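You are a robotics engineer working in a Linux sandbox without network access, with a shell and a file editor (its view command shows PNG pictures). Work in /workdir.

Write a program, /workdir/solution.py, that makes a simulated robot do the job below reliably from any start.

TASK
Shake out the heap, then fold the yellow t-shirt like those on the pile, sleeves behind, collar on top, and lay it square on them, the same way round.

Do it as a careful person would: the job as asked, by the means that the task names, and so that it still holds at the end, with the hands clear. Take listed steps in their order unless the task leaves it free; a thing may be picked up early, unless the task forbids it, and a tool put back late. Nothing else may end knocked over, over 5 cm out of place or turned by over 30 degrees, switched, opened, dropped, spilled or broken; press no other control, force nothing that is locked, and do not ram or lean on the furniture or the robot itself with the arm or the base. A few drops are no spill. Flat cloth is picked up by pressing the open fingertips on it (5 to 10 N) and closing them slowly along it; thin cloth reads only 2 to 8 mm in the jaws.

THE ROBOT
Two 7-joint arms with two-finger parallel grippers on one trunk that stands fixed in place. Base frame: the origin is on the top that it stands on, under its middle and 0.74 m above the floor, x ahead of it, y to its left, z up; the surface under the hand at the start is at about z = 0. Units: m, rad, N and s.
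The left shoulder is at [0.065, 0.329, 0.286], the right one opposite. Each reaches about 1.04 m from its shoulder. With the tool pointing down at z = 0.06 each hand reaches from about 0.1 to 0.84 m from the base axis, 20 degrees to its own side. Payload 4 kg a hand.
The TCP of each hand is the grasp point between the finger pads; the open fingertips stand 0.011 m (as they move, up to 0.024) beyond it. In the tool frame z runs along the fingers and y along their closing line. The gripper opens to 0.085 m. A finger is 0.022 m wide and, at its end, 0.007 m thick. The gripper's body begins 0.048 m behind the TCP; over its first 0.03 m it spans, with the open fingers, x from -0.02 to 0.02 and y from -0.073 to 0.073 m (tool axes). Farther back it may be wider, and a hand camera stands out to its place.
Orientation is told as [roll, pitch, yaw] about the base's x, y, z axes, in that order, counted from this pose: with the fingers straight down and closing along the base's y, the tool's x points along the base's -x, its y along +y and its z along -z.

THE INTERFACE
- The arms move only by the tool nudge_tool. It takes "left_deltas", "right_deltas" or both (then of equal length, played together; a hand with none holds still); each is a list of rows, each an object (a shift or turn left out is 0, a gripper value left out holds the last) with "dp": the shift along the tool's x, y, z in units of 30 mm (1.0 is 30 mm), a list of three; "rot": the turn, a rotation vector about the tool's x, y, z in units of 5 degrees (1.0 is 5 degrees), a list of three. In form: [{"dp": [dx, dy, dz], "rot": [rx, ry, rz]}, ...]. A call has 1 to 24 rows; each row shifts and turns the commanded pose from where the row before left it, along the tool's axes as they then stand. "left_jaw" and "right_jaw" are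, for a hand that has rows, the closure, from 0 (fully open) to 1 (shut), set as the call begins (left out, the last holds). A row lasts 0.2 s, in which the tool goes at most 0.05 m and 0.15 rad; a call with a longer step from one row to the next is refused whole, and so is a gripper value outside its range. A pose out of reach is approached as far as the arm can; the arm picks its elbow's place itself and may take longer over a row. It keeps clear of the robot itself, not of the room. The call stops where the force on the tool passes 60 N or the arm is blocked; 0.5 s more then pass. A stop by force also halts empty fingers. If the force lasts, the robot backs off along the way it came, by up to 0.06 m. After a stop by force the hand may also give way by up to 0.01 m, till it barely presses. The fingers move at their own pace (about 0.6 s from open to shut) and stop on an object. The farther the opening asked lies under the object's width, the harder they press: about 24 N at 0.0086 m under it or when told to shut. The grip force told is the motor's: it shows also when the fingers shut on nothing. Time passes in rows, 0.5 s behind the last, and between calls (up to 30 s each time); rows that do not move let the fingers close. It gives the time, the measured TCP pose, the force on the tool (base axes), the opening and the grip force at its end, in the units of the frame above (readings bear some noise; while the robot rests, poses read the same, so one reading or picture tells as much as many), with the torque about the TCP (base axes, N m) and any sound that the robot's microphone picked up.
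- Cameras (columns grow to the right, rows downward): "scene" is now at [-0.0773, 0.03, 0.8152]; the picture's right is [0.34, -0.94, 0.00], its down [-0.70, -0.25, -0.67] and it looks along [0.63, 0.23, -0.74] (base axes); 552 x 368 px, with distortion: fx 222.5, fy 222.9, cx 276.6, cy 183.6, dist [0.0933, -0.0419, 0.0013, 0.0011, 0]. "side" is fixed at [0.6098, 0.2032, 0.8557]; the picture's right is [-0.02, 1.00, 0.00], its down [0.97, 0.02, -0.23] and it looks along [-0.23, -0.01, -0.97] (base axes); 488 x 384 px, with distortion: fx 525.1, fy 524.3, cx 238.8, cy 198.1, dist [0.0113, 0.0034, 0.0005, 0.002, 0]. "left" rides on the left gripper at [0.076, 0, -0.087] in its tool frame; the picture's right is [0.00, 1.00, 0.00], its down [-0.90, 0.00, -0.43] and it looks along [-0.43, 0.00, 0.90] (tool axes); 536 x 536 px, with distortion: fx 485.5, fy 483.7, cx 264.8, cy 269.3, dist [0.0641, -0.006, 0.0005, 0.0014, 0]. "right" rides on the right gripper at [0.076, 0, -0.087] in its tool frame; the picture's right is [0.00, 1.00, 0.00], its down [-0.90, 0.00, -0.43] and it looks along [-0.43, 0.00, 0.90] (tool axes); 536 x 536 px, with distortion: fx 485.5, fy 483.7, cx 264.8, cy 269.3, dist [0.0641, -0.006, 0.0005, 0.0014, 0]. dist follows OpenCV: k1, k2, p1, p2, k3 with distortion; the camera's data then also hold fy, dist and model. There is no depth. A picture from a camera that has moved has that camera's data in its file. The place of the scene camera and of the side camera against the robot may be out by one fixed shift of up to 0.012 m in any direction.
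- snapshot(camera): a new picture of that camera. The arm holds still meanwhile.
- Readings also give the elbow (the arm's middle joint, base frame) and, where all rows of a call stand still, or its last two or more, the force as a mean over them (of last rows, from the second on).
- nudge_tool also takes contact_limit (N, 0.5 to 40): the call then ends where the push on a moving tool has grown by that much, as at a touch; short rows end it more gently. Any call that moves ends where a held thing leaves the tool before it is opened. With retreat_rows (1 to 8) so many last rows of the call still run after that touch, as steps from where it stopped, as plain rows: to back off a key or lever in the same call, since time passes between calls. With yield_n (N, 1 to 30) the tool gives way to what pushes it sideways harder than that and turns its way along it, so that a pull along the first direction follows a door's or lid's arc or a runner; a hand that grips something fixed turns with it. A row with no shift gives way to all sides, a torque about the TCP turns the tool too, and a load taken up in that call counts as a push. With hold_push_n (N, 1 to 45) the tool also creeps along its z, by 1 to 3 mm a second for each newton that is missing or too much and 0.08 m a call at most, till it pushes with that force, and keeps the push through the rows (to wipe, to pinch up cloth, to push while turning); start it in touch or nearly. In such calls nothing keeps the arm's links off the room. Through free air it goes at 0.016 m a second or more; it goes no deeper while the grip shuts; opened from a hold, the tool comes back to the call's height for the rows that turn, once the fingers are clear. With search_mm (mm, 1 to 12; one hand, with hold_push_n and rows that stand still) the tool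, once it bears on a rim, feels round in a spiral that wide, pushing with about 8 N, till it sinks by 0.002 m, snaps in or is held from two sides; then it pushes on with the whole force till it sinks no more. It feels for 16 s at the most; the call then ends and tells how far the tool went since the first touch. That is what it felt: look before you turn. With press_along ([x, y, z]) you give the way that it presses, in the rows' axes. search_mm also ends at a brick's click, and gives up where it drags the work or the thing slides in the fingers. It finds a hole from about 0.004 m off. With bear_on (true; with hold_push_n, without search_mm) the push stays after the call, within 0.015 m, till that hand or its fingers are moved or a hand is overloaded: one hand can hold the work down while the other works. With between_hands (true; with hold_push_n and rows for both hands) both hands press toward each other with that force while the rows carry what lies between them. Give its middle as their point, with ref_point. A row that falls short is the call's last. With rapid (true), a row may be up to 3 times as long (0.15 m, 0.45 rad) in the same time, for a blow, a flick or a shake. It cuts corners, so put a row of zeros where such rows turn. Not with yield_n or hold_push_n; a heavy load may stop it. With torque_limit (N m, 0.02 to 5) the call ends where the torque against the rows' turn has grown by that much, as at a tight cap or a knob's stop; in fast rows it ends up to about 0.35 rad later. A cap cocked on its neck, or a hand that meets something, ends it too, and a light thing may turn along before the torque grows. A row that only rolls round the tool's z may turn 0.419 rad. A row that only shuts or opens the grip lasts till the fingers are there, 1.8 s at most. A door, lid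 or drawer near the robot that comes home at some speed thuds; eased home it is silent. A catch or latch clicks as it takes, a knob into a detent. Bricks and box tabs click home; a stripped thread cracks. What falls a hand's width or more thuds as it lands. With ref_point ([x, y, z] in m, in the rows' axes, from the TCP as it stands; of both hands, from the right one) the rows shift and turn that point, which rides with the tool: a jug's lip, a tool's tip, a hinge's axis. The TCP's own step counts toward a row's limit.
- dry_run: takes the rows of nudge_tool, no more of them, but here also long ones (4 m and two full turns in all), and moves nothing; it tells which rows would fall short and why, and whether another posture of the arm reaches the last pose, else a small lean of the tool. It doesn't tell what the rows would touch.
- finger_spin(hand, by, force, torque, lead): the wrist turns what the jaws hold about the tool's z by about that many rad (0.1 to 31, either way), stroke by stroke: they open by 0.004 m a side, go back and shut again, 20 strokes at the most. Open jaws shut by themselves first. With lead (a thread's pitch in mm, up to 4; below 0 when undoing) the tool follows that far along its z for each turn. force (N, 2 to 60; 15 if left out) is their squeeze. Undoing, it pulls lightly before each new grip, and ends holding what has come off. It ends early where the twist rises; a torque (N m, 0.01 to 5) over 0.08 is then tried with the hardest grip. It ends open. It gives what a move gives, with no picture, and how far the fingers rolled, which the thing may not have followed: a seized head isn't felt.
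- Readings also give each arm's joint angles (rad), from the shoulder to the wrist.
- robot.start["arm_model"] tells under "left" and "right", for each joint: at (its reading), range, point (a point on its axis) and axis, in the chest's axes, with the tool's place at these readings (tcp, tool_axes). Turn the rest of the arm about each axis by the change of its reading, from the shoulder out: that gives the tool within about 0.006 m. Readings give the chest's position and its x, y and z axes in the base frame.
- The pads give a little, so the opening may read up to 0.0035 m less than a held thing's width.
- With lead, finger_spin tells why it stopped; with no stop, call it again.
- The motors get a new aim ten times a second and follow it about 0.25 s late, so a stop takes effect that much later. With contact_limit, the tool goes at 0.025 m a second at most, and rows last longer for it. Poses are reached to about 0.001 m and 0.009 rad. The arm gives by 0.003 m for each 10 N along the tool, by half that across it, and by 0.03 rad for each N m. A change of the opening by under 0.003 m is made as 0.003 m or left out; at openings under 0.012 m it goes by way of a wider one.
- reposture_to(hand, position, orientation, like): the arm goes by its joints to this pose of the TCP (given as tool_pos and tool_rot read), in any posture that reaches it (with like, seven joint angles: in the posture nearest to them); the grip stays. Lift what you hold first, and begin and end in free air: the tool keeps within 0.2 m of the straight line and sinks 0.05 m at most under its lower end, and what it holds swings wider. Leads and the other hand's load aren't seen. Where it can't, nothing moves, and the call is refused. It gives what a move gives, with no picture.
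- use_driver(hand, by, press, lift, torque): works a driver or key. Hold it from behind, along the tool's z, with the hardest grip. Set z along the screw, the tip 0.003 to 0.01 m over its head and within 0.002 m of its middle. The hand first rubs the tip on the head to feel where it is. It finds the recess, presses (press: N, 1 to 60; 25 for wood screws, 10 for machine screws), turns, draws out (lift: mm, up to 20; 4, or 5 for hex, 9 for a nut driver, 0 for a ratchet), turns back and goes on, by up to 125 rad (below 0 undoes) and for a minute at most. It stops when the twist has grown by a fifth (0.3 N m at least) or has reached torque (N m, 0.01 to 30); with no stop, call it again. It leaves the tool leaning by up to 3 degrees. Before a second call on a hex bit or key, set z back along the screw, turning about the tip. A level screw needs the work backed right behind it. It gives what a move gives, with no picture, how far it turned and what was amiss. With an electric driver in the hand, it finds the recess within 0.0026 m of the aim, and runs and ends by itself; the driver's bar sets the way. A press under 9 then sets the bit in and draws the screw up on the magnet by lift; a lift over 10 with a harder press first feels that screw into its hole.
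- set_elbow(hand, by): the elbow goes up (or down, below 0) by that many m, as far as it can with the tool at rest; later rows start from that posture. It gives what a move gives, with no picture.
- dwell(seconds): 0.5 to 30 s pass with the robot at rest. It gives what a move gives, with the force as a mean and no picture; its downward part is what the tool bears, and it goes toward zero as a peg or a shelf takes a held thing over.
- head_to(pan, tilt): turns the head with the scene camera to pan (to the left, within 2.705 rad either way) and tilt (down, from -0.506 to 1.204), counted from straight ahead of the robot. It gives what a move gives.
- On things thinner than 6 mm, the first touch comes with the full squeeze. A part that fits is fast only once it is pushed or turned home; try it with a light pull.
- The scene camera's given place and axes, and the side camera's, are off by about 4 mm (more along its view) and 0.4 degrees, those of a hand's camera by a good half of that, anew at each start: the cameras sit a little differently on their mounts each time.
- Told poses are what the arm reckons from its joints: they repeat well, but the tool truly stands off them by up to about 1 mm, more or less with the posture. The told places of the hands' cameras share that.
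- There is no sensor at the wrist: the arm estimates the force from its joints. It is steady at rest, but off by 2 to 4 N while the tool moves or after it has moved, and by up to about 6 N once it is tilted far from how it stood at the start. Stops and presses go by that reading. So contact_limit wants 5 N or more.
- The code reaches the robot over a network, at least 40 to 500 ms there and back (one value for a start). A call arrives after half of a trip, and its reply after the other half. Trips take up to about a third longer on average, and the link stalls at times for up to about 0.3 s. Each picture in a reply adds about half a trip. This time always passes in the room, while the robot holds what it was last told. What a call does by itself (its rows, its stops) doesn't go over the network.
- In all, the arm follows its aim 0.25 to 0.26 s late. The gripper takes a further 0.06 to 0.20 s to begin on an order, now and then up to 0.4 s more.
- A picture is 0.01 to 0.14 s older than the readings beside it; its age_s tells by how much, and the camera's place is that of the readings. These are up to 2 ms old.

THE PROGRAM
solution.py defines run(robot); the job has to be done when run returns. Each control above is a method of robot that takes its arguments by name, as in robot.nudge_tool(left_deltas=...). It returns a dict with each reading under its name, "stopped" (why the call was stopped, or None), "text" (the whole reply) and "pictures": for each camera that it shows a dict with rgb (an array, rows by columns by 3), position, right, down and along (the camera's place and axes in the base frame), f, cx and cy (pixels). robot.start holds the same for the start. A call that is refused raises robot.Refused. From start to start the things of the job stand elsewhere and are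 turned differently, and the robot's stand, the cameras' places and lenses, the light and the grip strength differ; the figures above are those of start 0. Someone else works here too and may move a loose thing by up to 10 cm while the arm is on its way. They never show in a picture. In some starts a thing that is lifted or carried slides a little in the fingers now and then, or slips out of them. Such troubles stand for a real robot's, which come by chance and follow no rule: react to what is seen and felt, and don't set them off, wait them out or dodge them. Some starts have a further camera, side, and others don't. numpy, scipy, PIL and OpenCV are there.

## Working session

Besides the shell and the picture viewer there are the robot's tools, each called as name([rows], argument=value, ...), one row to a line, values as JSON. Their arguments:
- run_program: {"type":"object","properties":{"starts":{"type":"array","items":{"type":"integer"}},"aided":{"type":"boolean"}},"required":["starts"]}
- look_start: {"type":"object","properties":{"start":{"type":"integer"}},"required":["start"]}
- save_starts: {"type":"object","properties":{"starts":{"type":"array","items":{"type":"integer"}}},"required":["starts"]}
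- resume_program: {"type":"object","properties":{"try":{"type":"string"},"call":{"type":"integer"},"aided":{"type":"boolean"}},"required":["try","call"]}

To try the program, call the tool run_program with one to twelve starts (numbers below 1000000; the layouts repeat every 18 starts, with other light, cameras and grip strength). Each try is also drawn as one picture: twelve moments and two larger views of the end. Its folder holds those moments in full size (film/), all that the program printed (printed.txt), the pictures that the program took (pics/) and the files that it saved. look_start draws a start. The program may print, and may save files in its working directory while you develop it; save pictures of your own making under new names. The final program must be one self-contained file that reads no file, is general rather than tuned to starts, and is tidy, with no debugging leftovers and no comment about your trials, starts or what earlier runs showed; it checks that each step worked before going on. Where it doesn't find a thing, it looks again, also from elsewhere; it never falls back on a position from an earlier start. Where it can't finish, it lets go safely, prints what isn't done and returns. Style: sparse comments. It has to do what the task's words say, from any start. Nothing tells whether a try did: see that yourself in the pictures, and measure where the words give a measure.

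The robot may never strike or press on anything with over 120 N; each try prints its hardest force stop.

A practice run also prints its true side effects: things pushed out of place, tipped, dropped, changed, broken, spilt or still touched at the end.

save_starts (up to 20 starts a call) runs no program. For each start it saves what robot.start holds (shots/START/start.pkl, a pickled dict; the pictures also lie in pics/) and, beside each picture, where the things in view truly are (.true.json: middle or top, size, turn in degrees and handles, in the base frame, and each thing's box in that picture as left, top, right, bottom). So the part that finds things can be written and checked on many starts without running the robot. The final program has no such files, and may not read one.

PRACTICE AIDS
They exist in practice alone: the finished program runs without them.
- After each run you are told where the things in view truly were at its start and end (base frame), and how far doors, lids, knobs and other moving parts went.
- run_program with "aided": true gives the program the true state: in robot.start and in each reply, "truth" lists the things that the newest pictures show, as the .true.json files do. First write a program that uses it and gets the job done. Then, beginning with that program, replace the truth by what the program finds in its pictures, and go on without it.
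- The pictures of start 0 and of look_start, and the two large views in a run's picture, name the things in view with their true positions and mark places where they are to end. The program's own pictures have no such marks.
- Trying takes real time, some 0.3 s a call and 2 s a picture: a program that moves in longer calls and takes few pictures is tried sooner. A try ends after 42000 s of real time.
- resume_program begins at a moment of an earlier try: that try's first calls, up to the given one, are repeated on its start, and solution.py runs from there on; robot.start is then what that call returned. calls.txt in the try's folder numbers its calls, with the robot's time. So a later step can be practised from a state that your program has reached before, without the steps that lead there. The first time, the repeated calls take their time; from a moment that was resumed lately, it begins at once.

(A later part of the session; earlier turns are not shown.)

```bash
cd /workdir/dev; ls; wc -l src/*; cat src/1_arm.py
```

```text
all.sh
both.sh
c1.py
c2.py
e.py
fake.py
geo.py
hm.py
kin.py
lay.py
ld.py
lg.py
lib.py
load.txt
mk.sh
mont.py
mont0.py
mont1.py
o1.py
old
p1.py
p2.py
p3.py
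p4.py
pw.py
seq.py
sq.py
src
t1.py
t2.py
t3.py
t4.py
t5.py
t6.py
t7.py
t8.py
v
v1.py
v2.py
v3.py
v4.py
v5.py
vl.py
world.py
x1.py
x2.py
x3.py
  371 src/1_arm.py
  222 src/2_see.py
  139 src/3_shape.py
  116 src/4_plan.py
  448 src/5_job.py
   18 src/6_run.py
   37 src/8_log.py
 1351 total
"""Shake out the yellow t-shirt, fold it, and lay it on the pile.

The heap is lifted by two far corners and laid out, lifted again by its hem and laid flat on its
front. Both sides are folded in, the collar end is folded over, and the packet is carried to the pile.
"""
import contextlib
import math

import cv2
import numpy as np
from scipy.ndimage import map_coordinates
from scipy.optimize import least_squares
from scipy.spatial.transform import Rotation

HANDS = ('left', 'right')
SIDE = {'left': 1.0, 'right': -1.0}
SHOULDER = {h: np.array([0.06, 0.33 * SIDE[h], 0.286]) for h in HANDS}
UPPER, FORE, HAND = 0.421, 0.314, 0.309
TIP = 0.0237                      # TCP to fingertips at small openings
FULL = 0.085
CAMERA = np.array([0.076, 0.0, -0.087])
DOWN = np.diag([-1.0, 1.0, -1.0])
UP = np.array([0.0, 0.0, 1.0])
norm = np.linalg.norm


class Trouble(Exception):
    """A step went wrong in a way that a fresh look may mend."""


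class Missed(Trouble):
    """The cloth lies much as it did, and the step can be tried again."""


class Slipped(Trouble):
    """A hand has lost the cloth."""


class OutOfReach(Trouble):
    """An arm can't get to its pose by this way."""


def vec(*a):
    return np.array(a, float)


def unit(v):
    return v / np.maximum(norm(v, axis=-1, keepdims=True), 1e-9)


def heading(a):
    return np.stack([np.cos(a), np.sin(a)], -1)


def bearing(v):
    return np.arctan2(v[..., 1], v[..., 0])


def perp(v):
    return np.stack([-v[..., 1], v[..., 0]], -1)


def wrap(a):
    return (a + math.pi) % (2 * math.pi) - math.pi


def swing(old, new):
    """The turn between two lines from the right hand to the left that doesn't cross the arms."""
    return wrap(bearing(new) - math.pi / 2) - wrap(bearing(old) - math.pi / 2)


def over(v):
    return np.maximum(v, 0)


# A pose is [x, y, z, yaw, lean x, lean y]; the lean is the way the fingers point, in rad off the vertical.

def tilt(lean):
    v = np.stack([lean[..., 1], -lean[..., 0], 0 * lean[..., 0]], -1)
    return Rotation.from_rotvec(v.reshape(-1, 3)).as_matrix().reshape(v.shape + (3,))


def axes(q):
    c, s = np.cos(q[..., 3]), np.sin(q[..., 3])
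    o = 0 * c
    return tilt(q[..., 4:]) @ np.stack([-c, -s, o, -s, c, o, o, o, o - 1], -1).reshape(c.shape + (3, 3))


def to_pose(h, p, R, roll=0.0):
    """The pose at p with axes R whose yaw puts the last joint nearest to roll."""
    lean = unit(R[..., :2, 2]) * np.arccos(np.clip(-R[..., 2:, 2], -1, 1))
    yaw = bearing(-(np.swapaxes(tilt(lean), -1, -2) @ R)[..., 0])
    q = np.concatenate([p, yaw[..., None], lean], -1)
    q[..., 3] += 2 * math.pi * SIDE[h] * np.round((roll_joint(h, q) - roll) / (2 * math.pi))
    return q


def shifted(q, dz=0.0, dxy=(0.0, 0.0)):
    return q + vec(dxy[0], dxy[1], dz, 0, 0, 0)


def fingertips(q):
    return q[:3] + TIP * axes(q)[:, 2]


def azimuth(h, q):
    d = q[..., :2] - HAND * np.sin(q[..., 4:]) - SHOULDER[h][:2]
    return np.arctan2(d[..., 1], np.maximum(d[..., 0], 0.02))


def roll_joint(h, q):
    return math.pi - SIDE[h] * (q[..., 3] - azimuth(h, q))


def posture(h, q, R):
    """Elbow, wrist, shoulder-to-wrist distance and wrist bend, with the elbow up."""
    wrist = q[..., :3] - HAND * R[..., 2]
    span = norm(wrist - SHOULDER[h], axis=-1, keepdims=True)
    e = (wrist - SHOULDER[h]) / span
    c = np.minimum(span, UPPER + FORE - 1e-3)
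    a = np.clip((UPPER ** 2 - FORE ** 2 + c * c) / (2 * c), -UPPER, UPPER)
    elbow = SHOULDER[h] + a * e + np.sqrt(UPPER ** 2 - a * a) * unit(UP - e * e[..., 2:])
    return elbow, wrist, span[..., 0], np.arccos(np.clip((unit(wrist - elbow) * R[..., 2]).sum(-1), -1, 1))


HAND_BALLS = np.array([[0, 0, 0, .022], [0, .035, -.05, .03], [0, -.035, -.05, .03], [.072, .03, -.105, .028],
                       [.072, -.03, -.105, .028], [0, 0, -.1, .048], [0, 0, -.16, .048], [0, 0, -.23, .05]])
RADII = np.r_[HAND_BALLS[:, 3], np.full(7, 0.055)]
POSTS = np.array([[0, 0, .04], [0, 0, .12], [-.01, 0, .2], [-.04, 0, .3], [-.06, 0, .45], [-.08, 0, .6], [-.06, 0, .78]]
                 + [[.06, y, z] for y in (-.33, .33) for z in (.04, .12, .2, .286)])


def balls(h, q, R=None):
    R = axes(q) if R is None else R
    elbow, wrist, _, _ = posture(h, q, R)
    links = [wrist + (elbow - wrist) * t for t in (0, .25, .5, .75, 1)]
    links += [elbow + (SHOULDER[h] - elbow) * t for t in (.25, .5)]
    return np.concatenate([q[..., None, :3] + HAND_BALLS[:, :3] @ np.swapaxes(R, -1, -2), np.stack(links, -2)], -2)


def gaps(a, b):
    """Distances between two sets of points, along their last two axes."""
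    square = (a * a).sum(-1)[..., :, None] + (b * b).sum(-1)[..., None, :] - 2 * a @ np.swapaxes(b, -1, -2)
    return np.sqrt(over(square))


def clearance(left, right):
    return (gaps(balls('left', left), balls('right', right)) - RADII[:, None] - RADII).min((-1, -2))


def strain(h, q):
    """Zero for an easy pose; it grows near the arm's limits, an upright upper arm and the robot's posts."""
    R = axes(q)
    elbow, wrist, span, bend = posture(h, q, R)
    radius = norm(wrist[..., :2] - SHOULDER[h][:2], axis=-1)
    ahead = ((elbow - SHOULDER[h])[..., :2] * unit((wrist - SHOULDER[h])[..., :2])).sum(-1)
    room = (gaps(balls(h, q, R), POSTS) - RADII[:, None] - 0.05).min((-1, -2))
    return ((over(span - 0.70) / 0.02) ** 2 + (over(0.275 - span) / 0.015) ** 2 + (over(bend - 1.65) / 0.2) ** 2
            + (over(np.abs(roll_joint(h, q)) - 2.4) / 0.4) ** 2 + (over(0.04 - room) / 0.015) ** 2
            + (over(0.24 - radius) / 0.12) ** 2 + (over(0.08 - ahead) / 0.12) ** 2)


def poses_at(point, yaws, leans, gap=0.0):
    """Poses with the fingertips over the point and their lowest corner at its height."""
    q = np.zeros((len(leans), 6))
    q[:, :3], q[:, 3], q[:, 4:] = point, yaws, leans
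    R = axes(q)
    q[:, :3] -= TIP * R[:, :, 2]
    q[:, 2] += 0.011 * np.abs(R[:, 2, 0]) + (gap / 2 + 0.007) * np.abs(R[:, 2, 1])
    return q


LEANS = np.array([(a, b) for a in np.arange(-8, 9) * 0.12 for b in np.arange(-8, 9) * 0.12 if a * a + b * b < 1])


def carry_options(h, point, yaw, lean=(0.0, 0.0), before=None):
    q = poses_at(point, yaw, LEANS + lean)
    cost = strain(h, q) + 3 * (LEANS ** 2).sum(1) + 20 * over(norm(q[:, 4:], axis=1) - (1.2 if point[2] > 0.12 else 0.9))
    if before is not None:
        cost += ((q[:, 4:] - before[4:]) ** 2).sum(1)
    return q, cost


def slide(yaw, inward, gap):
    """How far a hand slides inward before it shuts, so that its inner finger doesn't drag the shirt outward."""
    closing = perp(heading(yaw))
    share = (closing * inward).sum(-1, keepdims=True)
    return closing * share * np.abs(share) * gap / 2


def pinch_options(h, xy, inward, slack, later=(), scoop=0.0, gap=0.0):
    """Pinches that close on xy along the inward way, give or take slack, with the outer finger a little lower.

    later lists the places that the hand will go to, each with the turn it will have made by then.
    """
    base = bearing(inward) - math.pi / 2
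    base += round((SIDE[h] * math.pi - base) / math.pi) * math.pi
    half, off, lean = [a.ravel() for a in np.meshgrid([-1, 0, 1], np.linspace(-slack, slack, 7), np.arange(-7, 8) * 0.09)]
    yaws = base + half * math.pi + off
    leans = lean[:, None] * heading(yaws) + (scoop * np.cos(off))[:, None] * heading(bearing(inward) + off)
    q = poses_at(vec(*xy, 0), yaws, leans, gap)
    q[:, :2] -= slide(yaws, inward, gap)
    roll = roll_joint(h, q)
    cost = strain(h, q) + 5 * lean ** 2 + off ** 2 + 0.01 * roll ** 2 + (over(np.abs(roll + 2 * SIDE[h] * off) - 2.4) / 0.4) ** 2
    for place, turn in later:
        moved = q * vec(0, 0, 0, 1, 0, 0) + vec(*place, 0, turn, 0, 0)
        cost += (over(np.abs(roll_joint(h, moved)) - 2.4) / 0.4) ** 2
    return q, cost


def look_options(h, target, height, aside):
    """Poses whose camera looks down at the target, preferably from the hand's own side."""
    dx, dy, rise, turn = [a.ravel() for a in np.meshgrid(np.arange(-5, 4) * 0.07, np.arange(-7, 8) * 0.05,
                                                         [0.0, -0.08], [-0.6, 0.0, 0.6])]
    offset = np.stack([dx, dy, height + rise], 1)
    along = -unit(offset)
    outward = np.c_[heading(bearing(target - SHOULDER[h][:2]) + turn), 0 * turn]
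    upward = unit(outward - (outward * along).sum(1, keepdims=True) * along)
    x, z = unit(0.903 * upward - 0.43 * along), unit(0.903 * along + 0.43 * upward)
    R = np.stack([x, np.cross(z, x), z], -1)
    q = to_pose(h, vec(*target, 0) + offset - R @ CAMERA, R)
    return q, strain(h, q) + 20 * (dx ** 2 + (dy - aside * SIDE[h]) ** 2) - 8 * rise + 0.3 * turn ** 2


def choose(options, room=0.03, keep=40, lift=0.0, before=None):
    """The cheapest pose of each hand, and the cost; the arms keep clear there, when lifted and on the way from before."""
    def passed(h, q):
        return [q] + ([shifted(q, lift)] if lift else []) + ([(q + before[h]) / 2] if before else [])

    order = {h: np.argsort(cost)[:keep] for h, (_, cost) in options.items()}
    best = {h: options[h][0][order[h][0]] for h in options}
    if len(options) < 2 or clearance(*(np.array(passed(h, best[h])) for h in HANDS)).min() > room:
        return best, sum(cost.min() for _, cost in options.values())
    (ql, cl), (qr, cr) = [(options[h][0][order[h]], options[h][1][order[h]]) for h in HANDS]
    apart = np.inf
    for left, right in zip(passed('left', ql), passed('right', qr)):
        a, b = balls('left', left), balls('right', right)
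        between = gaps(a.reshape(-1, 3), b.reshape(-1, 3)).reshape(len(a), -1, len(b), len(RADII))
        apart = np.minimum(apart, (between - RADII[:, None, None] - RADII).min((1, 3)))
    total = cl[:, None] + cr + (over(room - apart) / 0.012) ** 2
    i, j = np.unravel_index(total.argmin(), total.shape)
    if apart[i, j] < room / 2 and keep < 160:
        return choose(options, room, 160, lift, before)
    return {'left': ql[i], 'right': qr[j]}, total[i, j]


def parked(h):
    return vec(0.38, 0.5 * SIDE[h], 0.3, SIDE[h] * (math.pi + 0.4), 0, 0)


class Arms:
    """Both arms, moved through lists of stages; a stage maps each moving hand to a pose."""

    def __init__(self, robot):
        self.robot, self.last, self.aim = robot, {}, {}
        self.settle(robot.start)

    def pose(self, h):
        R = Rotation.from_euler('xyz', self.last[h + '_tool_rot']).as_matrix() @ DOWN
        return to_pose(h, vec(*self.last[h + '_tool_pos']), R, self.last[h + '_joint angles'][6])

    def settle(self, readings):
        """Takes the aims afresh from readings made at rest."""
        self.last = {**self.last, **readings}
        self.aim = {h: self.pose(h) for h in HANDS}

    def opening(self, h):
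        return self.last[h + '_grip_width']

    def rows(self, stages, step, turn):
        now, rows = {h: self.aim[h] for h in stages[0]}, []
        for stage, size in zip(stages, np.broadcast_to(step, len(stages))):
            change = {h: stage[h] - now[h] for h in now}
            n = max(1, *(math.ceil(max(norm(d[:3]) / size, norm(d[3:]) / turn) - 1e-6) for d in change.values()))
            rows += [{h: now[h] + change[h] * (i + 1) / n for h in now} for i in range(n)]
            now = stage
        return rows

    def call(self, rows, jaws=None, **options):
        """One nudge; tells whether it ran to its end."""
        for h in rows[0]:
            q = np.array([self.aim[h]] + [row[h] for row in rows])
            R = axes(q)
            back = np.swapaxes(R[:-1], 1, 2)
            shifts = (back @ np.diff(q[:, :3], axis=0)[..., None])[..., 0] / 0.03
            turns = Rotation.from_matrix(back @ R[1:]).as_rotvec() / math.radians(5)
            options[h + '_deltas'] = [{'dp': s.tolist(), 'rot': t.tolist()} for s, t in zip(shifts, turns)]
            if jaws and h in jaws:
                options[h + '_jaw'] = 1 - jaws[h] / FULL
        self.last = self.robot.nudge_tool(**options)
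        whole = not self.last['stopped'] and 'out of reach' not in self.last['text']
        for h in rows[0]:
            self.aim[h] = rows[-1][h].copy() if whole else self.pose(h)
            if whole and 'hold_push_n' in options:
                self.aim[h][:3] = self.pose(h)[:3] + 0.0003 * options['hold_push_n'] * axes(self.aim[h])[:, 2]
        return whole

    def move(self, stages, step=0.045, jaws=None, rapid=False, holding=False):
        """Plays the stages, passing by rows that are out of reach."""
        turn, options = (0.35, {'rapid': True}) if rapid else (0.135, {})
        rows, misses = self.rows(stages, step, turn), 0
        while rows:
            part = rows[:math.ceil(len(rows) / math.ceil(len(rows) / 24))]
            if self.call(part, jaws, **options):
                rows = rows[len(part):]
                continue
            stopped = self.last['stopped'] or ''
            if stopped and 'left the tool' not in stopped:
                raise Trouble(stopped)
            if stopped and holding:
                raise Slipped('the shirt slipped out of a hand')
            misses += 1
            at = int(np.argmin([sum(norm((row[h] - self.aim[h]) * vec(1, 1, 1, .2, .2, .2)) for h in row) for row in part]))
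            rest = rows[at + misses:]
            if not rest and max(norm(rows[-1][h][:3] - self.aim[h][:3]) for h in rows[-1]) < 0.015:
                return
            if misses > 4:
                raise OutOfReach('a pose is out of reach')
            rest = rest or rows[-1:]
            rows = self.rows(rest[:1], max(np.atleast_1d(step)), turn) + rest[1:]

    def travel(self, goal, jaws=None):
        """Takes the empty hands to the goal by a way on which the arms keep clear of each other."""
        now, goal = dict(self.aim), {**self.aim, **goal}
        high = {h: shifted(now[h], over(min(goal[h][2], 0.3) - now[h][2])) for h in HANDS}
        above = {h: shifted(goal[h], over(min(now[h][2], 0.3) - goal[h][2])) for h in HANDS}
        ways = [[goal], [high, above, goal]]
        for a, b in (HANDS, HANDS[::-1]):
            ways += [[{a: goal[a], b: now[b]}, goal], [{a: now[a], b: parked(b)}, {a: goal[a], b: parked(b)}, goal]]
        ways.append([{h: parked(h) for h in HANDS}, goal])
        least = min(0.04, clearance(now['left'], now['right']), clearance(goal['left'], goal['right']))

        def cost(way):
            rows = self.rows(way, 0.03, 0.15)
            q = {h: np.array([row[h] for row in rows]) for h in HANDS}
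            tight = over(least - 0.003 - clearance(q['left'], q['right']).min())
            return len(rows) * 0.02 + (tight / 0.005) ** 2 + sum(strain(h, q[h]).max() for h in HANDS)

        try:
            self.move(min(ways, key=cost), 0.09, jaws, rapid=True)
        except OutOfReach:
            for h in HANDS:
                self.reposture(h, parked(h))
            self.move([goal], 0.09, jaws, rapid=True)

    def reposture(self, h, q):
        """Goes to the pose by the joints, in the plain elbow-up posture that the reach model assumes."""
        R = axes(q)
        elbow, wrist, _, bend = posture(h, q, R)
        upper = unit(elbow - SHOULDER[h])
        like = [-SIDE[h] * azimuth(h, q), math.acos(upper[2]), 0, math.acos(upper @ unit(wrist - elbow)), 0, bend, roll_joint(h, q)]
        try:
            self.last = self.robot.reposture_to(hand=h, position=q[:3].tolist(), like=[float(a) for a in like],
                                                orientation=Rotation.from_matrix(R @ DOWN).as_euler('xyz').tolist())
        except self.robot.Refused:
            return
        self.aim[h] = self.pose(h)

    def wound_up(self, limit):
        return [h for h in HANDS if abs(self.last[h + '_joint angles'][2]) > limit]

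    def unwind(self, limit):
        for h in self.wound_up(limit):
            self.reposture(h, self.aim[h])

    def raise_elbows(self):
        """Lifts an elbow that has swung in toward the other arm or the trunk."""
        for h in HANDS:
            elbow, wrist, _, _ = posture(h, self.aim[h], axes(self.aim[h]))
            if SIDE[h] * (elbow - self.last[h + '_elbow'])[:2] @ perp(unit((wrist - SHOULDER[h])[:2])) > 0.045:
                self.last = self.robot.set_elbow(hand=h, by=0.3)
```

```bash
cd /workdir/dev; cat src/4_plan.py
```

```text
GRIP = 0.066                      # from the middle to each hand at the collar end
SIDE_SLACK = (1.2, 0.6)           # how far a side pinch may be turned, at the hem and at the sleeve


class Lay:
    """A way to lay the shirt: half its outline, the s of the hands, their span, its hanging length and the next pinches."""

    def __init__(self, half, held, span, hang, pinches):
        self.outline = np.array(half + [(s, -t) for s, t in half[::-1]])
        self.held, self.span, self.hang, self.pinches = held, span, hang, pinches


AT_HEM = [((0, 0.14), (0, -0.14))]
AT_COLLAR = [((0.42, GRIP), (0.42, -GRIP))]
FLAT = [(-0.005, 0.16), (0.22, 0.168), (0.27, 0.195), (0.365, 0.21), (0.44, 0.06)]
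FROM_CUFFS = Lay([(-0.02, 0.17), (0.2, 0.175), (0.26, 0.18), (0.32, 0.2)], 0.31, 0.40, 0.31, AT_HEM)
FROM_COLLAR = Lay(FLAT, 0.42, 0.125, 0.42, AT_HEM + AT_COLLAR)
FROM_HEM = Lay(FLAT, 0.015, 0.285, 0.425, [((0.02, 0.15), (0.35, 0.2)), ((0.02, -0.15), (0.35, -0.2)),
                                           *AT_COLLAR, ((-0.005, GRIP), (-0.005, -GRIP))])


class Room:
    """The table's top and where other things stand on it."""

    def __init__(self, views):
        self.top = find_table(views)
        self.things = np.zeros_like(self.top)

    def update(self, views, cloth):
        bare, seen = vote(views, green, 0.0)
        shown = seen & (vote(views, yellow, 0.003)[0] < 0.2) & ~grown(cloth.mask, 0.004)
        self.things = np.where(shown, opened(self.top & shown & (bare < 0.3), 0.008), self.things)

    def weigh(self, h, options):
        """Adds to each pose's cost how near the hand comes to the table and the things on it."""
        q, cost = options
        hand = q[:, None, :3] + HAND_BALLS[1:, :3] @ np.swapaxes(axes(q), 1, 2)
        level = 0.06 * sample(self.things, hand[..., None, :2] + heading(np.arange(6)) * 0.015).any(-1)
        return q, cost + (over(level + HAND_BALLS[1:, 3] - 0.008 - hand[..., 2]).max(1) / 0.006) ** 2

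    def pinch_cost(self, points, inward, slacks):
        """How hard it is to pinch at each hand's point; arms that would cross count as hard."""
        options = {h: self.weigh(h, pinch_options(h, p, inward, slack)) for (h, p), slack in zip(points.items(), slacks)}
        paths = [np.linspace(SHOULDER[h][:2], points[h], 30) for h in HANDS]
        return choose(options, keep=25, lift=0.1)[1] + 4 * (gaps(*paths).min() < 0.03)

    def share(self, points, inward):
        """The cost of taking a side at hem and sleeve, and which hand takes which."""
        return min((self.pinch_cost(dict(zip(hands, points)), inward, SIDE_SLACK), hands) for hands in (HANDS, HANDS[::-1]))

    def cost(self, frame, lay):
        """How hard the arms would find the pinches on a shirt that lies there."""
        total = 0.0
        for a, b in lay.pinches:
            points = [frame.at(*a), frame.at(*b)]
            if a[0] == b[0]:
                total += self.pinch_cost(dict(zip(HANDS, points)), frame.way, (0.3, 0.3))
            else:
                total += self.share(points, frame.across)[0]
        return total

    def crowding(self, lay, ways):
        """For each way and each place of the hem on a 1 cm grid, how much of the shirt would lie badly."""
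        cost = (4.0 * self.things + 1.5 * ~self.top + 3 * (GRID[..., 0] < 0.02)).astype(np.float32)
        for post in (*SHOULDER.values(), vec(0.02, 0, 0), vec(0.06, 0, 0)):
            cost[norm(GRID - post[:2], axis=-1) < 0.055] = 4
        cost, charts = cv2.blur(cost, (5, 5))[::5, ::5], []
        for way in ways:
            frame = Frame(vec(0.55, 0.55), way)
            kernel = np.zeros((111, 111), np.float32)
            cv2.fillPoly(kernel, [np.int32(np.round(frame.at(*lay.outline.T) / 0.01))[:, ::-1].copy()], 1)
            for point in frame.at(*np.reshape(lay.pinches, (-1, 2)).T):
                near = norm(np.moveaxis(np.indices(kernel.shape), 0, -1) * 0.01 - point, axis=-1)
                kernel += 8 * over(1 - near / 0.045)
            charts.append(cv2.filter2D(cost, -1, kernel, borderType=cv2.BORDER_REPLICATE) / 20)
        return np.array(charts)

    def place(self, lay, like=None, mirrored=False):
        """The best frame to lay the shirt in, with the left hand at t > 0 unless mirrored."""
        half = lay.span / 2 * (-1 if mirrored else 1)
        ways, hems = heading(np.radians(np.arange(0, 360, 10))), GRID[::5, ::5]
        crowd = self.crowding(lay, ways)
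        if like:
            crowd += [15 * norm(Frame(hems, w).at(0.2) - like.at(0.2), axis=-1) ** 2 + 1 - w @ like.way for w in ways]

        def reach(h, point):
            radius = norm(point - SHOULDER[h][:2], axis=-1)
            return ((over(radius - 0.66) / 0.09) ** 2 + (over(radius - 0.84) / 0.03) ** 2 + (over(0.26 - radius) / 0.05) ** 2
                    + (over(0.17 - point[..., 0]) / 0.05) ** 2)

        rough = crowd.copy()
        for chart, way in zip(rough, ways):
            frame = Frame(hems, way)
            for a, b in lay.pinches + [((lay.held, half), (lay.held, -half))]:
                straight = reach('left', frame.at(*a)) + reach('right', frame.at(*b))
                if a[0] == b[0]:
                    chart += straight + 8 * over(-0.1 - way[0] * np.sign(a[1]))
                else:
                    chart += np.minimum(straight, reach('left', frame.at(*b)) + reach('right', frame.at(*a)))
        best, found = np.inf, None
        for _ in range(32):
            k, i, j = np.unravel_index(rough.argmin(), rough.shape)
            if rough[k, i, j] > best:
                break
            frame = Frame(hems[i, j], ways[k])
            drawn = frame.way * np.sign(LENGTH / 2 - lay.held)
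            ends = {h: carry_options(h, vec(*frame.at(lay.held, SIDE[h] * half) + 0.04 * drawn, 0.03), SIDE[h] * math.pi, -0.5 * drawn)
                    for h in HANDS}
            cost = (crowd[k, i, j] + rough[k, i, j]) / 2 + self.cost(frame, lay)
            cost += choose({h: self.weigh(h, ends[h]) for h in HANDS})[1]
            if cost < best:
                best, found = cost, frame
            rough[k, max(i - 2, 0):i + 3, max(j - 2, 0):j + 3] = np.inf
        return found
```

```bash
cd /workdir/dev; cat src/5_job.py
```

```text
UPRIGHT = (0.0, 0.0)
PATIENCE = 750                    # s after which nothing is begun anew
ALL_LAYERS = 0.0068               # the least opening with the whole packet in the jaws
SIDE_RELEASE = (0.3, (0.018, 0.013))
HEM_HEIGHT = 0.012
CROSS_RELEASE = (0.1, (0.04, 0.004))
CROSS_HEIGHT = 0.017


class Hands:
    """Looking, pinching and carrying."""

    def __init__(self, robot):
        self.robot, self.arms = robot, Arms(robot)
        self.room = self.cloth = self.pile = self.line = self.collar = None
        self.yaws = {}

    def view(self, camera):
        reply = self.robot.snapshot(camera=camera)
        return View(camera, reply['pictures'][camera], self.arms.last)

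    def look(self, left, right=None, height=0.58, aside=0.1):
        targets = {'left': left, 'right': left if right is None else right}
        poses = choose({h: look_options(h, targets[h], height, aside) for h in HANDS}, 0.06)[0]
        self.arms.travel(poses, {h: FULL for h in HANDS})
        self.arms.unwind(0.5)
        self.arms.settle({})
        return [self.view(h) for h in HANDS]

    def survey(self):
        """Looks over the table, from more places while the shirt or the pile is missing."""
        views = []
        for x, left, right in ((0.35, 0.42, -0.15), (0.55, 0.15, -0.45), (0.22, 0.55, 0.0)):
            views += self.look(vec(x, left), vec(x, right)) + [self.view('scene')]
            try:
                self.room = self.room or Room(views)
                self.cloth = Cloth(views, grown(self.room.top, 0.03))
                self.room.update(views, self.cloth)
                if self.pile is None or not (self.cloth.mask & self.pile.mask).any():
                    self.pile = Pile(views, 0.05)
                return
            except Trouble as trouble:
                missing = trouble
        raise missing

    def see_pile(self):
        for _ in range(3):
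            near = self.pile.middle
            try:
                self.pile = Pile(self.look(near, height=0.5, aside=0.2))
            except Trouble:
                self.survey()
                continue
            if norm(self.pile.middle - near) < 0.04:
                return
        raise Trouble('the pile is not in sight')

    def see_cloth(self, near=None, z=0.003):
        near = self.cloth.middle if near is None else near
        for _ in range(3):
            views = self.look(near)
            try:
                self.cloth = Cloth(views, grown(self.room.top, 0.03), z)
            except Trouble:
                self.survey()
            else:
                self.room.update(views, self.cloth)
                if self.cloth.whole:
                    return
            near = self.cloth.middle

    def misfit(self, camera, mask, colour, z, margin, within):
        """The area on which a new picture shows bare table where a thing was, or its colour beside it."""
        *hsv, seen = self.view(camera).on(z)
        rim = grown(mask, margin) & grown(~mask, margin)
        return area(seen & within & ~rim & np.where(mask, green(*hsv), colour(*hsv)))

    def level(self, point):
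        """The height of what the cloth rests on."""
        return self.pile.top if sample(grown(self.pile.mask, 0.01), point) else 0.0

    def pinch(self, grips, gap=0.028, later=None, hover=0.08, scoop=0.08):
        """Takes the cloth at its edge; a grip is the point on the edge, the way inward and the slack in that way."""
        arms, options = self.arms, {}
        crowded, off_pile = grown(self.room.things, 0.012), grown(~self.pile.mask, 0.008)
        level = {h: self.level(edge + inward * gap) for h, (edge, inward, _) in grips.items()}
        for h, (edge, inward, slack) in grips.items():
            edges = edge + inward * np.arange(0, 0.031 if level[h] else 0.016, 0.005)[:, None]
            bad = sample(off_pile, edges + inward * gap) if level[h] else sample(crowded, edges - inward * 0.007)
            q, cost = pinch_options(h, edges[-1 if bad.all() else bad.argmin()] + inward * (gap - 0.003), inward, slack,
                                    later[h] if later else (), 0.0 if level[h] else scoop, gap)
            options[h] = self.room.weigh(h, (shifted(q, level[h] * 1.1), cost))
        low = choose(options, lift=hover)[0]
        above = {h: shifted(low[h], hover) if h in low else parked(h) for h in HANDS}
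        arms.travel(above, {h: gap for h in low})
        if arms.wound_up(1.3):
            arms.move([{h: shifted(above[h], 0.1) for h in low}])
            arms.unwind(1.3)
            arms.move([above])
        arms.raise_elbows()
        for h in low:
            near = (norm(GRID - grips[h][0], axis=-1) < 0.07) & (self.cloth.mask | ~self.room.things)
            if self.misfit(h, self.cloth.mask, yellow, level[h] + 0.006, 0.012, near) > 0.0018:
                raise Missed('the shirt has been moved')
        arms.move([{h: shifted(low[h], dz) for h in low} for dz in (0.014, 0.002)], [0.04, 0.006])
        arms.call([{h: shifted(arms.aim[h], 0, k * slide(low[h][3], grips[h][1], gap)) for h in low}
                   for k in [0] * (8 if any(level.values()) else 3) + [0.5, 1]], hold_push_n=7)
        arms.call([{h: shifted(arms.aim[h], 0.0001 * k) for h in low} for k in (1, 2, 3, 4)], {h: 0.0 for h in low})
        self.yaws, self.collar = {h: low[h][3] for h in low}, None
        if not self.holding():
            self.let_go(np.zeros(2), gap)
            raise Missed('a pinch came up empty')
        if len(low) == 2:
            self.line = unit(self.tip('left') - self.tip('right'))

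    def holding(self, least=0.0006):
        return all(least < self.arms.opening(h) < 0.025 for h in self.yaws)

    def tip(self, h):
        return fingertips(self.arms.aim[h])[:2]

    def held(self):
        """The middle between the hands, and their span."""
        return (self.tip('left') + self.tip('right')) / 2, norm(self.tip('left') - self.tip('right'))

    def poses(self, targets, before=None):
        """Poses of the holding hands; a target is a point for the fingertips, the turn since the pinch and a lean."""
        before = before or self.arms.aim
        return choose({h: self.room.weigh(h, carry_options(h, point, self.yaws[h] + turn, lean, before[h]))
                       for h, (point, turn, lean) in targets.items()}, 0.02, before=before)[0]

    def route(self, stops):
        """Stages for both hands on one edge; a stop is its middle, the line to the left hand, span, height and lean."""
        stages, before = [], None
        for middle, line, span, z, lean in stops:
            before = self.poses({h: (vec(*(middle + SIDE[h] * line * span / 2), z), swing(self.line, line), lean)
                                 for h in HANDS}, before)
            stages.append(before)
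        return stages

    def turning(self, start, end, line, span, z):
        """Stops that carry the hanging shirt from start to end and turn it to the line."""
        now = self.tip('left') - self.tip('right')
        turn = swing(now, line)
        steps = max(abs(turn) / 0.5, norm(end - start) / 0.2)
        return [(start + (end - start) * k, heading(bearing(now) + turn * k), span, z, UPRIGHT)
                for k in np.linspace(0, 1, 2 + int(steps))]

    def fold_over(self, ends, way, lean, sweep):
        """Takes the held edge over in an arc, along the way, to each hand's end; after an early slip it goes back."""
        starts, pinched = {h: vec(*self.tip(h), 0) for h in ends}, {h: self.arms.aim[h] for h in ends}

        def target(h, k):
            ahead, rise = (1 - math.cos(k * math.pi)) / 2, 0.42 * math.sin(k * math.pi)
            point = starts[h] + (ends[h] - starts[h]) * vec(ahead, ahead, k) + UP * rise * norm(ends[h] - starts[h])
            # The fold mirrors the cloth in the jaws, so a hand that pinched askew turns as far the other way.
            turn = -wrap(2 * (self.yaws[h] - bearing(perp(way)))) * ahead
            return point, turn, pinched[h][4:] @ heading(self.yaws[h]) * heading(self.yaws[h] + turn) - way * lean * k * k

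        stages = []
        for k in np.arange(1, 7) / 6:
            stages.append(self.poses({h: target(h, k) for h in ends}, stages[-1] if stages else None))
        try:
            self.arms.move(stages, 0.035, holding=True)
        except Slipped:
            if all(norm(self.tip(h) - starts[h][:2]) < 3 * norm(self.tip(h) - ends[h][:2]) for h in ends):
                self.arms.move([{h: shifted(q, 0.006) for h, q in pinched.items()}], 0.035)
                self.let_go(-way)
                raise Missed('the shirt slipped out of a hand') from None
            self.arms.move(stages[-1:], 0.035)
        self.let_go(way, sweep=sweep)

    def let_go(self, away, gap=0.03, sweep=(0.018, 0.013)):
        """Opens, and draws the fingers away and up by the sweep, so that the held edge falls flat."""
        aims = {h: self.arms.aim[h] for h in self.yaws}
        dips = {h: 0.002 + gap / 2 * abs(axes(q)[2, 1]) for h, q in aims.items()}
        stages = [{h: shifted(q, dips[h] * k + dz, away * d) for h, q in aims.items()}
                  for k, d, dz in ((0.4, 0, 0), (0.8, 0, 0), (1, 0.002, 0), (1, sweep[0] / 2, sweep[1] / 2), (1, *sweep))]
        stages.append(self.poses({h: (fingertips(q) + vec(*away * 0.01, 0.055), q[3] - self.yaws[h], q[4:])
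                                  for h, q in stages[-1].items()}, stages[-1]))
        self.yaws = {}
        with contextlib.suppress(OutOfReach):
            self.arms.move(stages, jaws={h: gap for h in aims})

    def put_down(self):
        """Lowers whatever the hands hold to where it last lay, and lets go."""
        if not self.yaws:
            return
        tips = np.array([fingertips(self.arms.aim[h]) for h in self.yaws])
        places = tips[:, :2] - tips[:, :2].mean(0) + self.cloth.middle
        for z in (tips[:, 2].max(), self.level(self.cloth.middle) + 0.04):
            with contextlib.suppress(Trouble):
                self.arms.move([self.poses({h: (vec(*place, z), 0, UPRIGHT) for h, place in zip(self.yaws, places)})], 0.035)
        with contextlib.suppress(Trouble):
            self.let_go(np.zeros(2), 0.05)


class Job(Hands):
    """The steps of the job."""

    def __init__(self, robot):
        super().__init__(robot)
        self.frame = self.packet = None
        self.hem_half, self.hem_length = FOLD, LENGTH / 2

    def lay(self, grips, gap, hover, lay, frame, line):
        """Lifts the shirt by two points, shakes it, and draws it down into the frame, with the left hand along the line."""
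        arms, span, hang = self.arms, lay.span, lay.hang
        end, way = frame.at(lay.held), frame.way * np.sign(LENGTH / 2 - lay.held)
        start, top = end - way * (hang + 0.035), hang + 0.045
        turn = swing(grips['left'][0] - grips['right'][0], line)
        self.pinch(grips, gap, later={h: [(p + SIDE[h] * line * span / 2, turn) for p in (start, end)] for h in HANDS},
                   hover=hover)
        middle, narrow = self.held()
        centre, aloft = self.cloth.middle, (start + end) / 2
        stops = [((2 * middle + centre) / 3, self.line, min(narrow, span), self.level(middle) + 0.13, UPRIGHT)]
        if narrow < span - 0.02:
            arms.move(self.route(stops + [(centre, self.line, narrow, top, UPRIGHT)]))
            apart = arms.rows(self.route([(centre, self.line, span, top, UPRIGHT)]), 0.03, 0.1)
            stops = []
            if not arms.call(apart, contact_limit=9):
                span = max(narrow, self.held()[1] - 0.03)
        arms.move(self.route(stops + self.turning(centre, aloft, line, span, top)))
        arms.raise_elbows()
        shakes = [(aloft + way * d, line, span, top, UPRIGHT) for d in (0.05, -0.05, 0.05, -0.05, 0.05, 0)]
        arms.move(self.route(shakes), 0.149, rapid=True)
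        down = [(start, line, span, hang + 0.02, UPRIGHT), (start + way * 0.05, line, span, hang - 0.04, UPRIGHT),
                (end - way * 0.04, line, span, 0.03, -0.3 * way), (end, line, span, 0.005, -0.5 * way)]
        arms.move(self.route(down), [0.045, 0.045, 0.045, 0.02])
        self.let_go(way, sweep=(0.032, 0.002))
        self.frame = frame
        self.see_cloth(frame.at(hang / 2))

    def lay_out(self, grips, gap, lay):
        """Lays the shirt so that its hem can be taken next."""
        frame = self.room.place(lay, self.room.place(FROM_HEM))
        self.lay(grips, gap, 0.13, lay, frame, frame.across)

    def shake_out(self, again):
        """Lifts the shirt by two far tips; done again, one of them is the tip that hung lowest."""
        points = self.cloth.outline
        left, right = (over(norm(points - SHOULDER[h][:2], axis=1) - 0.82) for h in HANDS)
        score = gaps(points, points) - 5 * (left[:, None] + right) - (points[:, None, 1] < points[:, 1])
        if again:
            low = points @ self.frame.way
            score += 2 * np.maximum(low[:, None], low)
        a, b = points[list(np.unravel_index(score.argmax(), score.shape))]
        self.lay_out({'left': (a, unit(b - a), 0.5), 'right': (b, unit(a - b), 0.5)}, 0.035, FROM_CUFFS)

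    def lay_from_collar(self):
        """Lifts the shirt by its collar, so that folds fall open and the seams come back to the sides."""
        collar, self.collar = self.collar, None
        edges = [self.cloth.edge(collar.at(0.1, k * 0.056), collar.way, 0.15) for k in (1, -1)]
        if any(edge is None for edge in edges):
            raise Missed('the shirt has been moved')
        edges = min((edges, edges[::-1]), key=lambda e: self.room.pinch_cost(dict(zip(HANDS, e)), collar.way, (0.5, 0.5)))
        self.lay_out({h: (edge, -collar.way, 0.5) for h, edge in zip(HANDS, edges)}, 0.022, FROM_COLLAR)

    def lay_from_hem(self, hem, flip):
        """Lifts the shirt by its hem's corners and lays it flat, the other side up if asked; tells whether it could."""
        edges = {}
        for side in (1, -1):
            corner = self.cloth.tip(hem.at(0, side * HALF), hem.way + side * hem.across, 0.05) - side * hem.across * 0.016
            edge = self.cloth.edge(corner - hem.way * 0.03, hem.way, 0.05)
            edges[side] = corner if edge is None else edge
        direct = -1 if flip else 1
        cost, side = min((8 * (k != direct) + self.room.pinch_cost({h: edges[k * SIDE[h]] for h in HANDS}, hem.way, (0.5, 0.5)), k)
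                         for k in (1, -1))
        if cost > 30:
            return False
        frame = self.room.place(FROM_HEM, mirrored=side != direct)
        self.lay({h: (edges[side * SIDE[h]], -hem.way, 0.5) for h in HANDS}, 0.03, 0.08, FROM_HEM, frame, frame.across * side * direct)
        return True

    def spread(self):
        """Shakes the shirt out and gets it to lie flat on its front."""
        self.frame, done = None, []
        self.see_cloth(z=self.level(self.cloth.middle) + 0.003)
        for left in range(9, -1, -1):
            hem, score = find_hem(self.cloth, self.frame)
            opened_out = self.cloth.area > 0.11
            found = score > 0.75 and (opened_out or done[-1:] != ['hem'])
            if found:
                self.frame = hem.fitted(self.cloth)
                face_up = self.cloth.motif > 0.0012 and self.frame.local(self.cloth.outline)[0].max() > 0.39
                if lies_flat(self.cloth, self.frame) and not face_up and self.frame.way[0] > -0.1:
                    return
                if done[-2:] == ['hem', 'hem']:
                    self.collar = self.frame.other_end()
            if not left or self.arms.last['time'] > PATIENCE:
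                break
            try:
                if self.collar:
                    self.lay_from_collar()
                    done.append('collar')
                elif found and self.lay_from_hem(hem, face_up):
                    done.append('hem')
                else:
                    self.shake_out(done[-1:] == ['tips'])
                    done.append('tips')
            except Missed:
                self.see_cloth(z=self.level(self.cloth.middle) + 0.003)
        raise Trouble('the shirt would not lie flat')

    def refit(self, folded):
        self.see_cloth(self.frame.at(LENGTH / 2))
        self.frame = self.frame.fitted(self.cloth, folded)
        self.collar = self.frame.other_end()

    def attempt(self, step, look_again):
        """Does a step, which is told how often it has missed, with a fresh look after each miss."""
        for misses in range(4):
            try:
                return step(misses)
            except Missed:
                look_again()
        raise Trouble('the shirt could not be pinched')

    def fold_in(self, side, grips, ends):
        """Folds a side in; an end is how far from the middle a hand's part is folded, and the height at which it lets go."""
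        frame, inward = self.frame, -side * self.frame.across
        self.pinch(grips)
        self.fold_over({h: vec(*(self.tip(h) + inward * 2 * max(side * frame.local(self.tip(h))[1] - half, 0.018)), z)
                        for h, (half, z) in zip(grips, ends)}, inward, *SIDE_RELEASE)

    def fold_side(self, side, half):
        """Folds one side onto the back, by its hem corner and its sleeve."""
        frame, inward = self.frame, -side * self.frame.across
        tip = self.cloth.tip(frame.at(0.36, side * SLEEVE), -inward - 0.6 * frame.way, 0.08)
        s = vec(0.021, np.clip(frame.local(tip)[0] - 0.022, 0.31, 0.37))
        edges = frame.at(s, side * frame.side(self.cloth, side, s))
        hands = self.room.share(edges, inward)[1]
        self.fold_in(side, {h: (edge, inward, slack) for h, edge, slack in zip(hands, edges, SIDE_SLACK)},
                     [(half + 0.003, HEM_HEIGHT), (half + 0.008, 0.018)])

    def tuck_in(self, side):
        """Folds in what still sticks out on a folded side; tells whether there was anything."""
        frame, inward = self.frame, -side * self.frame.across
        s = np.arange(0.015, 0.39, 0.005)
        reach = np.convolve(frame.side(self.cloth, side, s), np.ones(3) / 3, 'same')
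        if reach.max() < FOLD + 0.02:
            return False
        edge = frame.at(s[reach.argmax()], side * reach.max())
        hand = min(HANDS, key=lambda h: pinch_options(h, edge, inward, 0.5)[1].min())
        self.fold_in(side, {hand: (edge, inward, 0.5)}, [(FOLD + 0.005, 0.014)])
        return True

    def fold_across(self):
        """Folds the collar end over onto the hem, holding the shoulders together with their flaps."""
        frame = self.frame
        if not lies_folded(self.cloth, frame, (1, -1)):
            raise Trouble('the sides did not fold straight')
        self.hem_half = min(frame.side(self.cloth, k, vec(0.02, 0.035)).mean() for k in (1, -1))
        t = np.array([k * np.clip(frame.side(self.cloth, k, 0.385)[0] - 0.018, 0.06, 0.08) for k in (1, -1)])
        edges = frame.at(frame.ends(self.cloth, t)[1], t)
        self.pinch({h: (edge, frame.way, 0.3) for h, edge in zip(HANDS, edges)}, 0.04, scoop=0.11)
        places = {h: frame.local(self.tip(h)) for h in HANDS}
        self.fold_over({h: vec(*frame.at(LENGTH - 0.031 - s, t), CROSS_HEIGHT) for h, (s, t) in places.items()}, frame.way, *CROSS_RELEASE)

    def fold(self):
        """Folds both sides in, the second to match the first, and then the shirt in half."""
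        folded, half = (), FOLD
        for side in (1, -1):
            self.attempt(lambda _: self.fold_side(side, half), lambda: self.refit(folded))
            folded += (side,)
            self.refit(folded)
            for _ in range(2):
                if not self.attempt(lambda _: self.tuck_in(side), lambda: self.refit(folded)):
                    break
                self.refit(folded)
            if not lies_folded(self.cloth, self.frame, folded):
                raise Trouble('a side did not fold straight')
            half = (FOLD + np.median(self.frame.side(self.cloth, side, np.arange(0.2, 0.39, 0.02)))) / 2
        self.attempt(lambda _: self.fold_across(), lambda: self.refit(folded))

    def see_packet(self, near, way, slack):
        self.see_cloth(near, self.level(near) + 0.015)
        self.packet = Packet(self.cloth, way)
        self.collar = Frame(self.packet.middle + self.packet.way * self.packet.length / 2, self.packet.way)
        if not self.packet.like(self.pile, slack):
            raise Trouble('the folded shirt is not like those on the pile')

    def lay_packet(self, fold, way, hang, level):
        """Sets the hanging packet's fold down near its place and draws the collar end down along the way."""
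        line, span, foot = perp(way), self.held()[1], fold + way * 0.014
        stops = self.turning(self.held()[0], foot, line, span, max(level, self.pile.top) + hang + 0.035)
        self.arms.move(self.route(stops), 0.035, holding=True)
        self.arms.raise_elbows()
        around = norm(GRID - self.pile.middle, axis=-1) < 0.3
        if level and any(self.misfit(h, self.pile.mask, blue, level, 0.025, around) > 0.0007 for h in (*HANDS, 'scene')):
            return False
        stops = [(foot + way * k * hang * math.cos(a), line, span, level + z + k * hang * math.sin(a), -0.6 * math.cos(a) * way)
                 for a, k, z in ((1.54, 1, 0), (1.1, 0.93, 0.008), (0.7, 0.9, 0.008), (0.35, 0.91, 0.008))]
        stops.append((fold + way * hang, line, span, level + 0.013, -0.6 * way))
        self.arms.move(self.route(stops), 0.03)
        self.let_go(way, 0.04)
        return True

    def carry_packet(self, misses):
        """Takes the packet by all its layers at the collar end and lays it on the pile."""
        arms, pile, packet, frame = self.arms, self.pile, self.packet, self.packet.frame
        grip = np.clip(self.hem_half - 0.022 - 0.006 * misses, 0.056, GRIP)
        edges = frame.ends(self.cloth, vec(grip, -grip), -0.16)[0]
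        inner = max(packet.length / 2 - self.hem_length, edges.max()) + 0.036
        gap = np.clip(inner - edges.min() + 0.003, 0.048, 0.07)
        turn = swing(frame.across, perp(pile.way))
        later = {h: [(pile.middle + pile.way * d + SIDE[h] * perp(pile.way) * grip, turn) for d in (-0.1, 0.1)] for h in HANDS}
        self.pinch({h: (frame.at(edges.min(), SIDE[h] * grip), -frame.way, 0.3) for h in HANDS}, gap, later, scoop=0.15)
        if misses < 2 and not self.holding(ALL_LAYERS):
            self.let_go(frame.way, 0.04)
            raise Missed('a hand has not got all the layers')
        middle, span = self.held()
        s, t = frame.local(middle)
        hang, fold = packet.length / 2 - s, frame.at(packet.length / 2, t)
        arms.move(self.route([(fold + frame.way * 0.92 * hang * math.cos(a), self.line, span, 0.92 * hang * math.sin(a), UPRIGHT)
                              for a in (0.35, 0.7, 1.1)]), 0.035, holding=True)
        place = Frame(pile.middle, pile.way).at(max(packet.length, pile.length) / 2 - 0.002, t)
        if not self.lay_packet(place, pile.way, hang, pile.top):
            self.lay_packet(fold, -perp(self.line), hang, 0.0)
            raise Missed('the pile has been moved')

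    def pat(self):
        """Presses the shirt on the pile flat."""
        arms, pile = self.arms, self.pile
        for s in (-0.06, 0.01):
            points = {h: vec(*Frame(pile.middle, pile.way).at(s, SIDE[h] * 0.056), pile.top + 0.015) for h in HANDS}
            low = choose({h: carry_options(h, points[h], arms.aim[h][3]) for h in HANDS}, 0.02, lift=0.055, before=arms.aim)[0]
            above = {h: shifted(low[h], 0.055) for h in HANDS}
            arms.move([above, low], [0.045, 0.02], {h: 0.05 for h in HANDS})
            arms.call([dict(arms.aim)] * 4, hold_push_n=5)
            arms.move([above], 0.03)

    def stack(self):
        """Lays the packet on the pile and checks how it lies."""
        def look():
            self.see_pile()
            self.see_packet(self.frame.at(0.1), self.frame.way, 0.034)

        look()
        self.hem_length = self.frame.local(self.packet.middle)[0] + self.packet.length / 2
        self.attempt(self.carry_packet, look)
        with contextlib.suppress(OutOfReach):
            self.pat()
        self.see_packet(self.pile.middle, self.pile.way, 0.027)
        if np.abs(self.packet.beyond(self.pile)).max() > 0.026:
            raise Trouble('the folded shirt is not square on the pile')
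```

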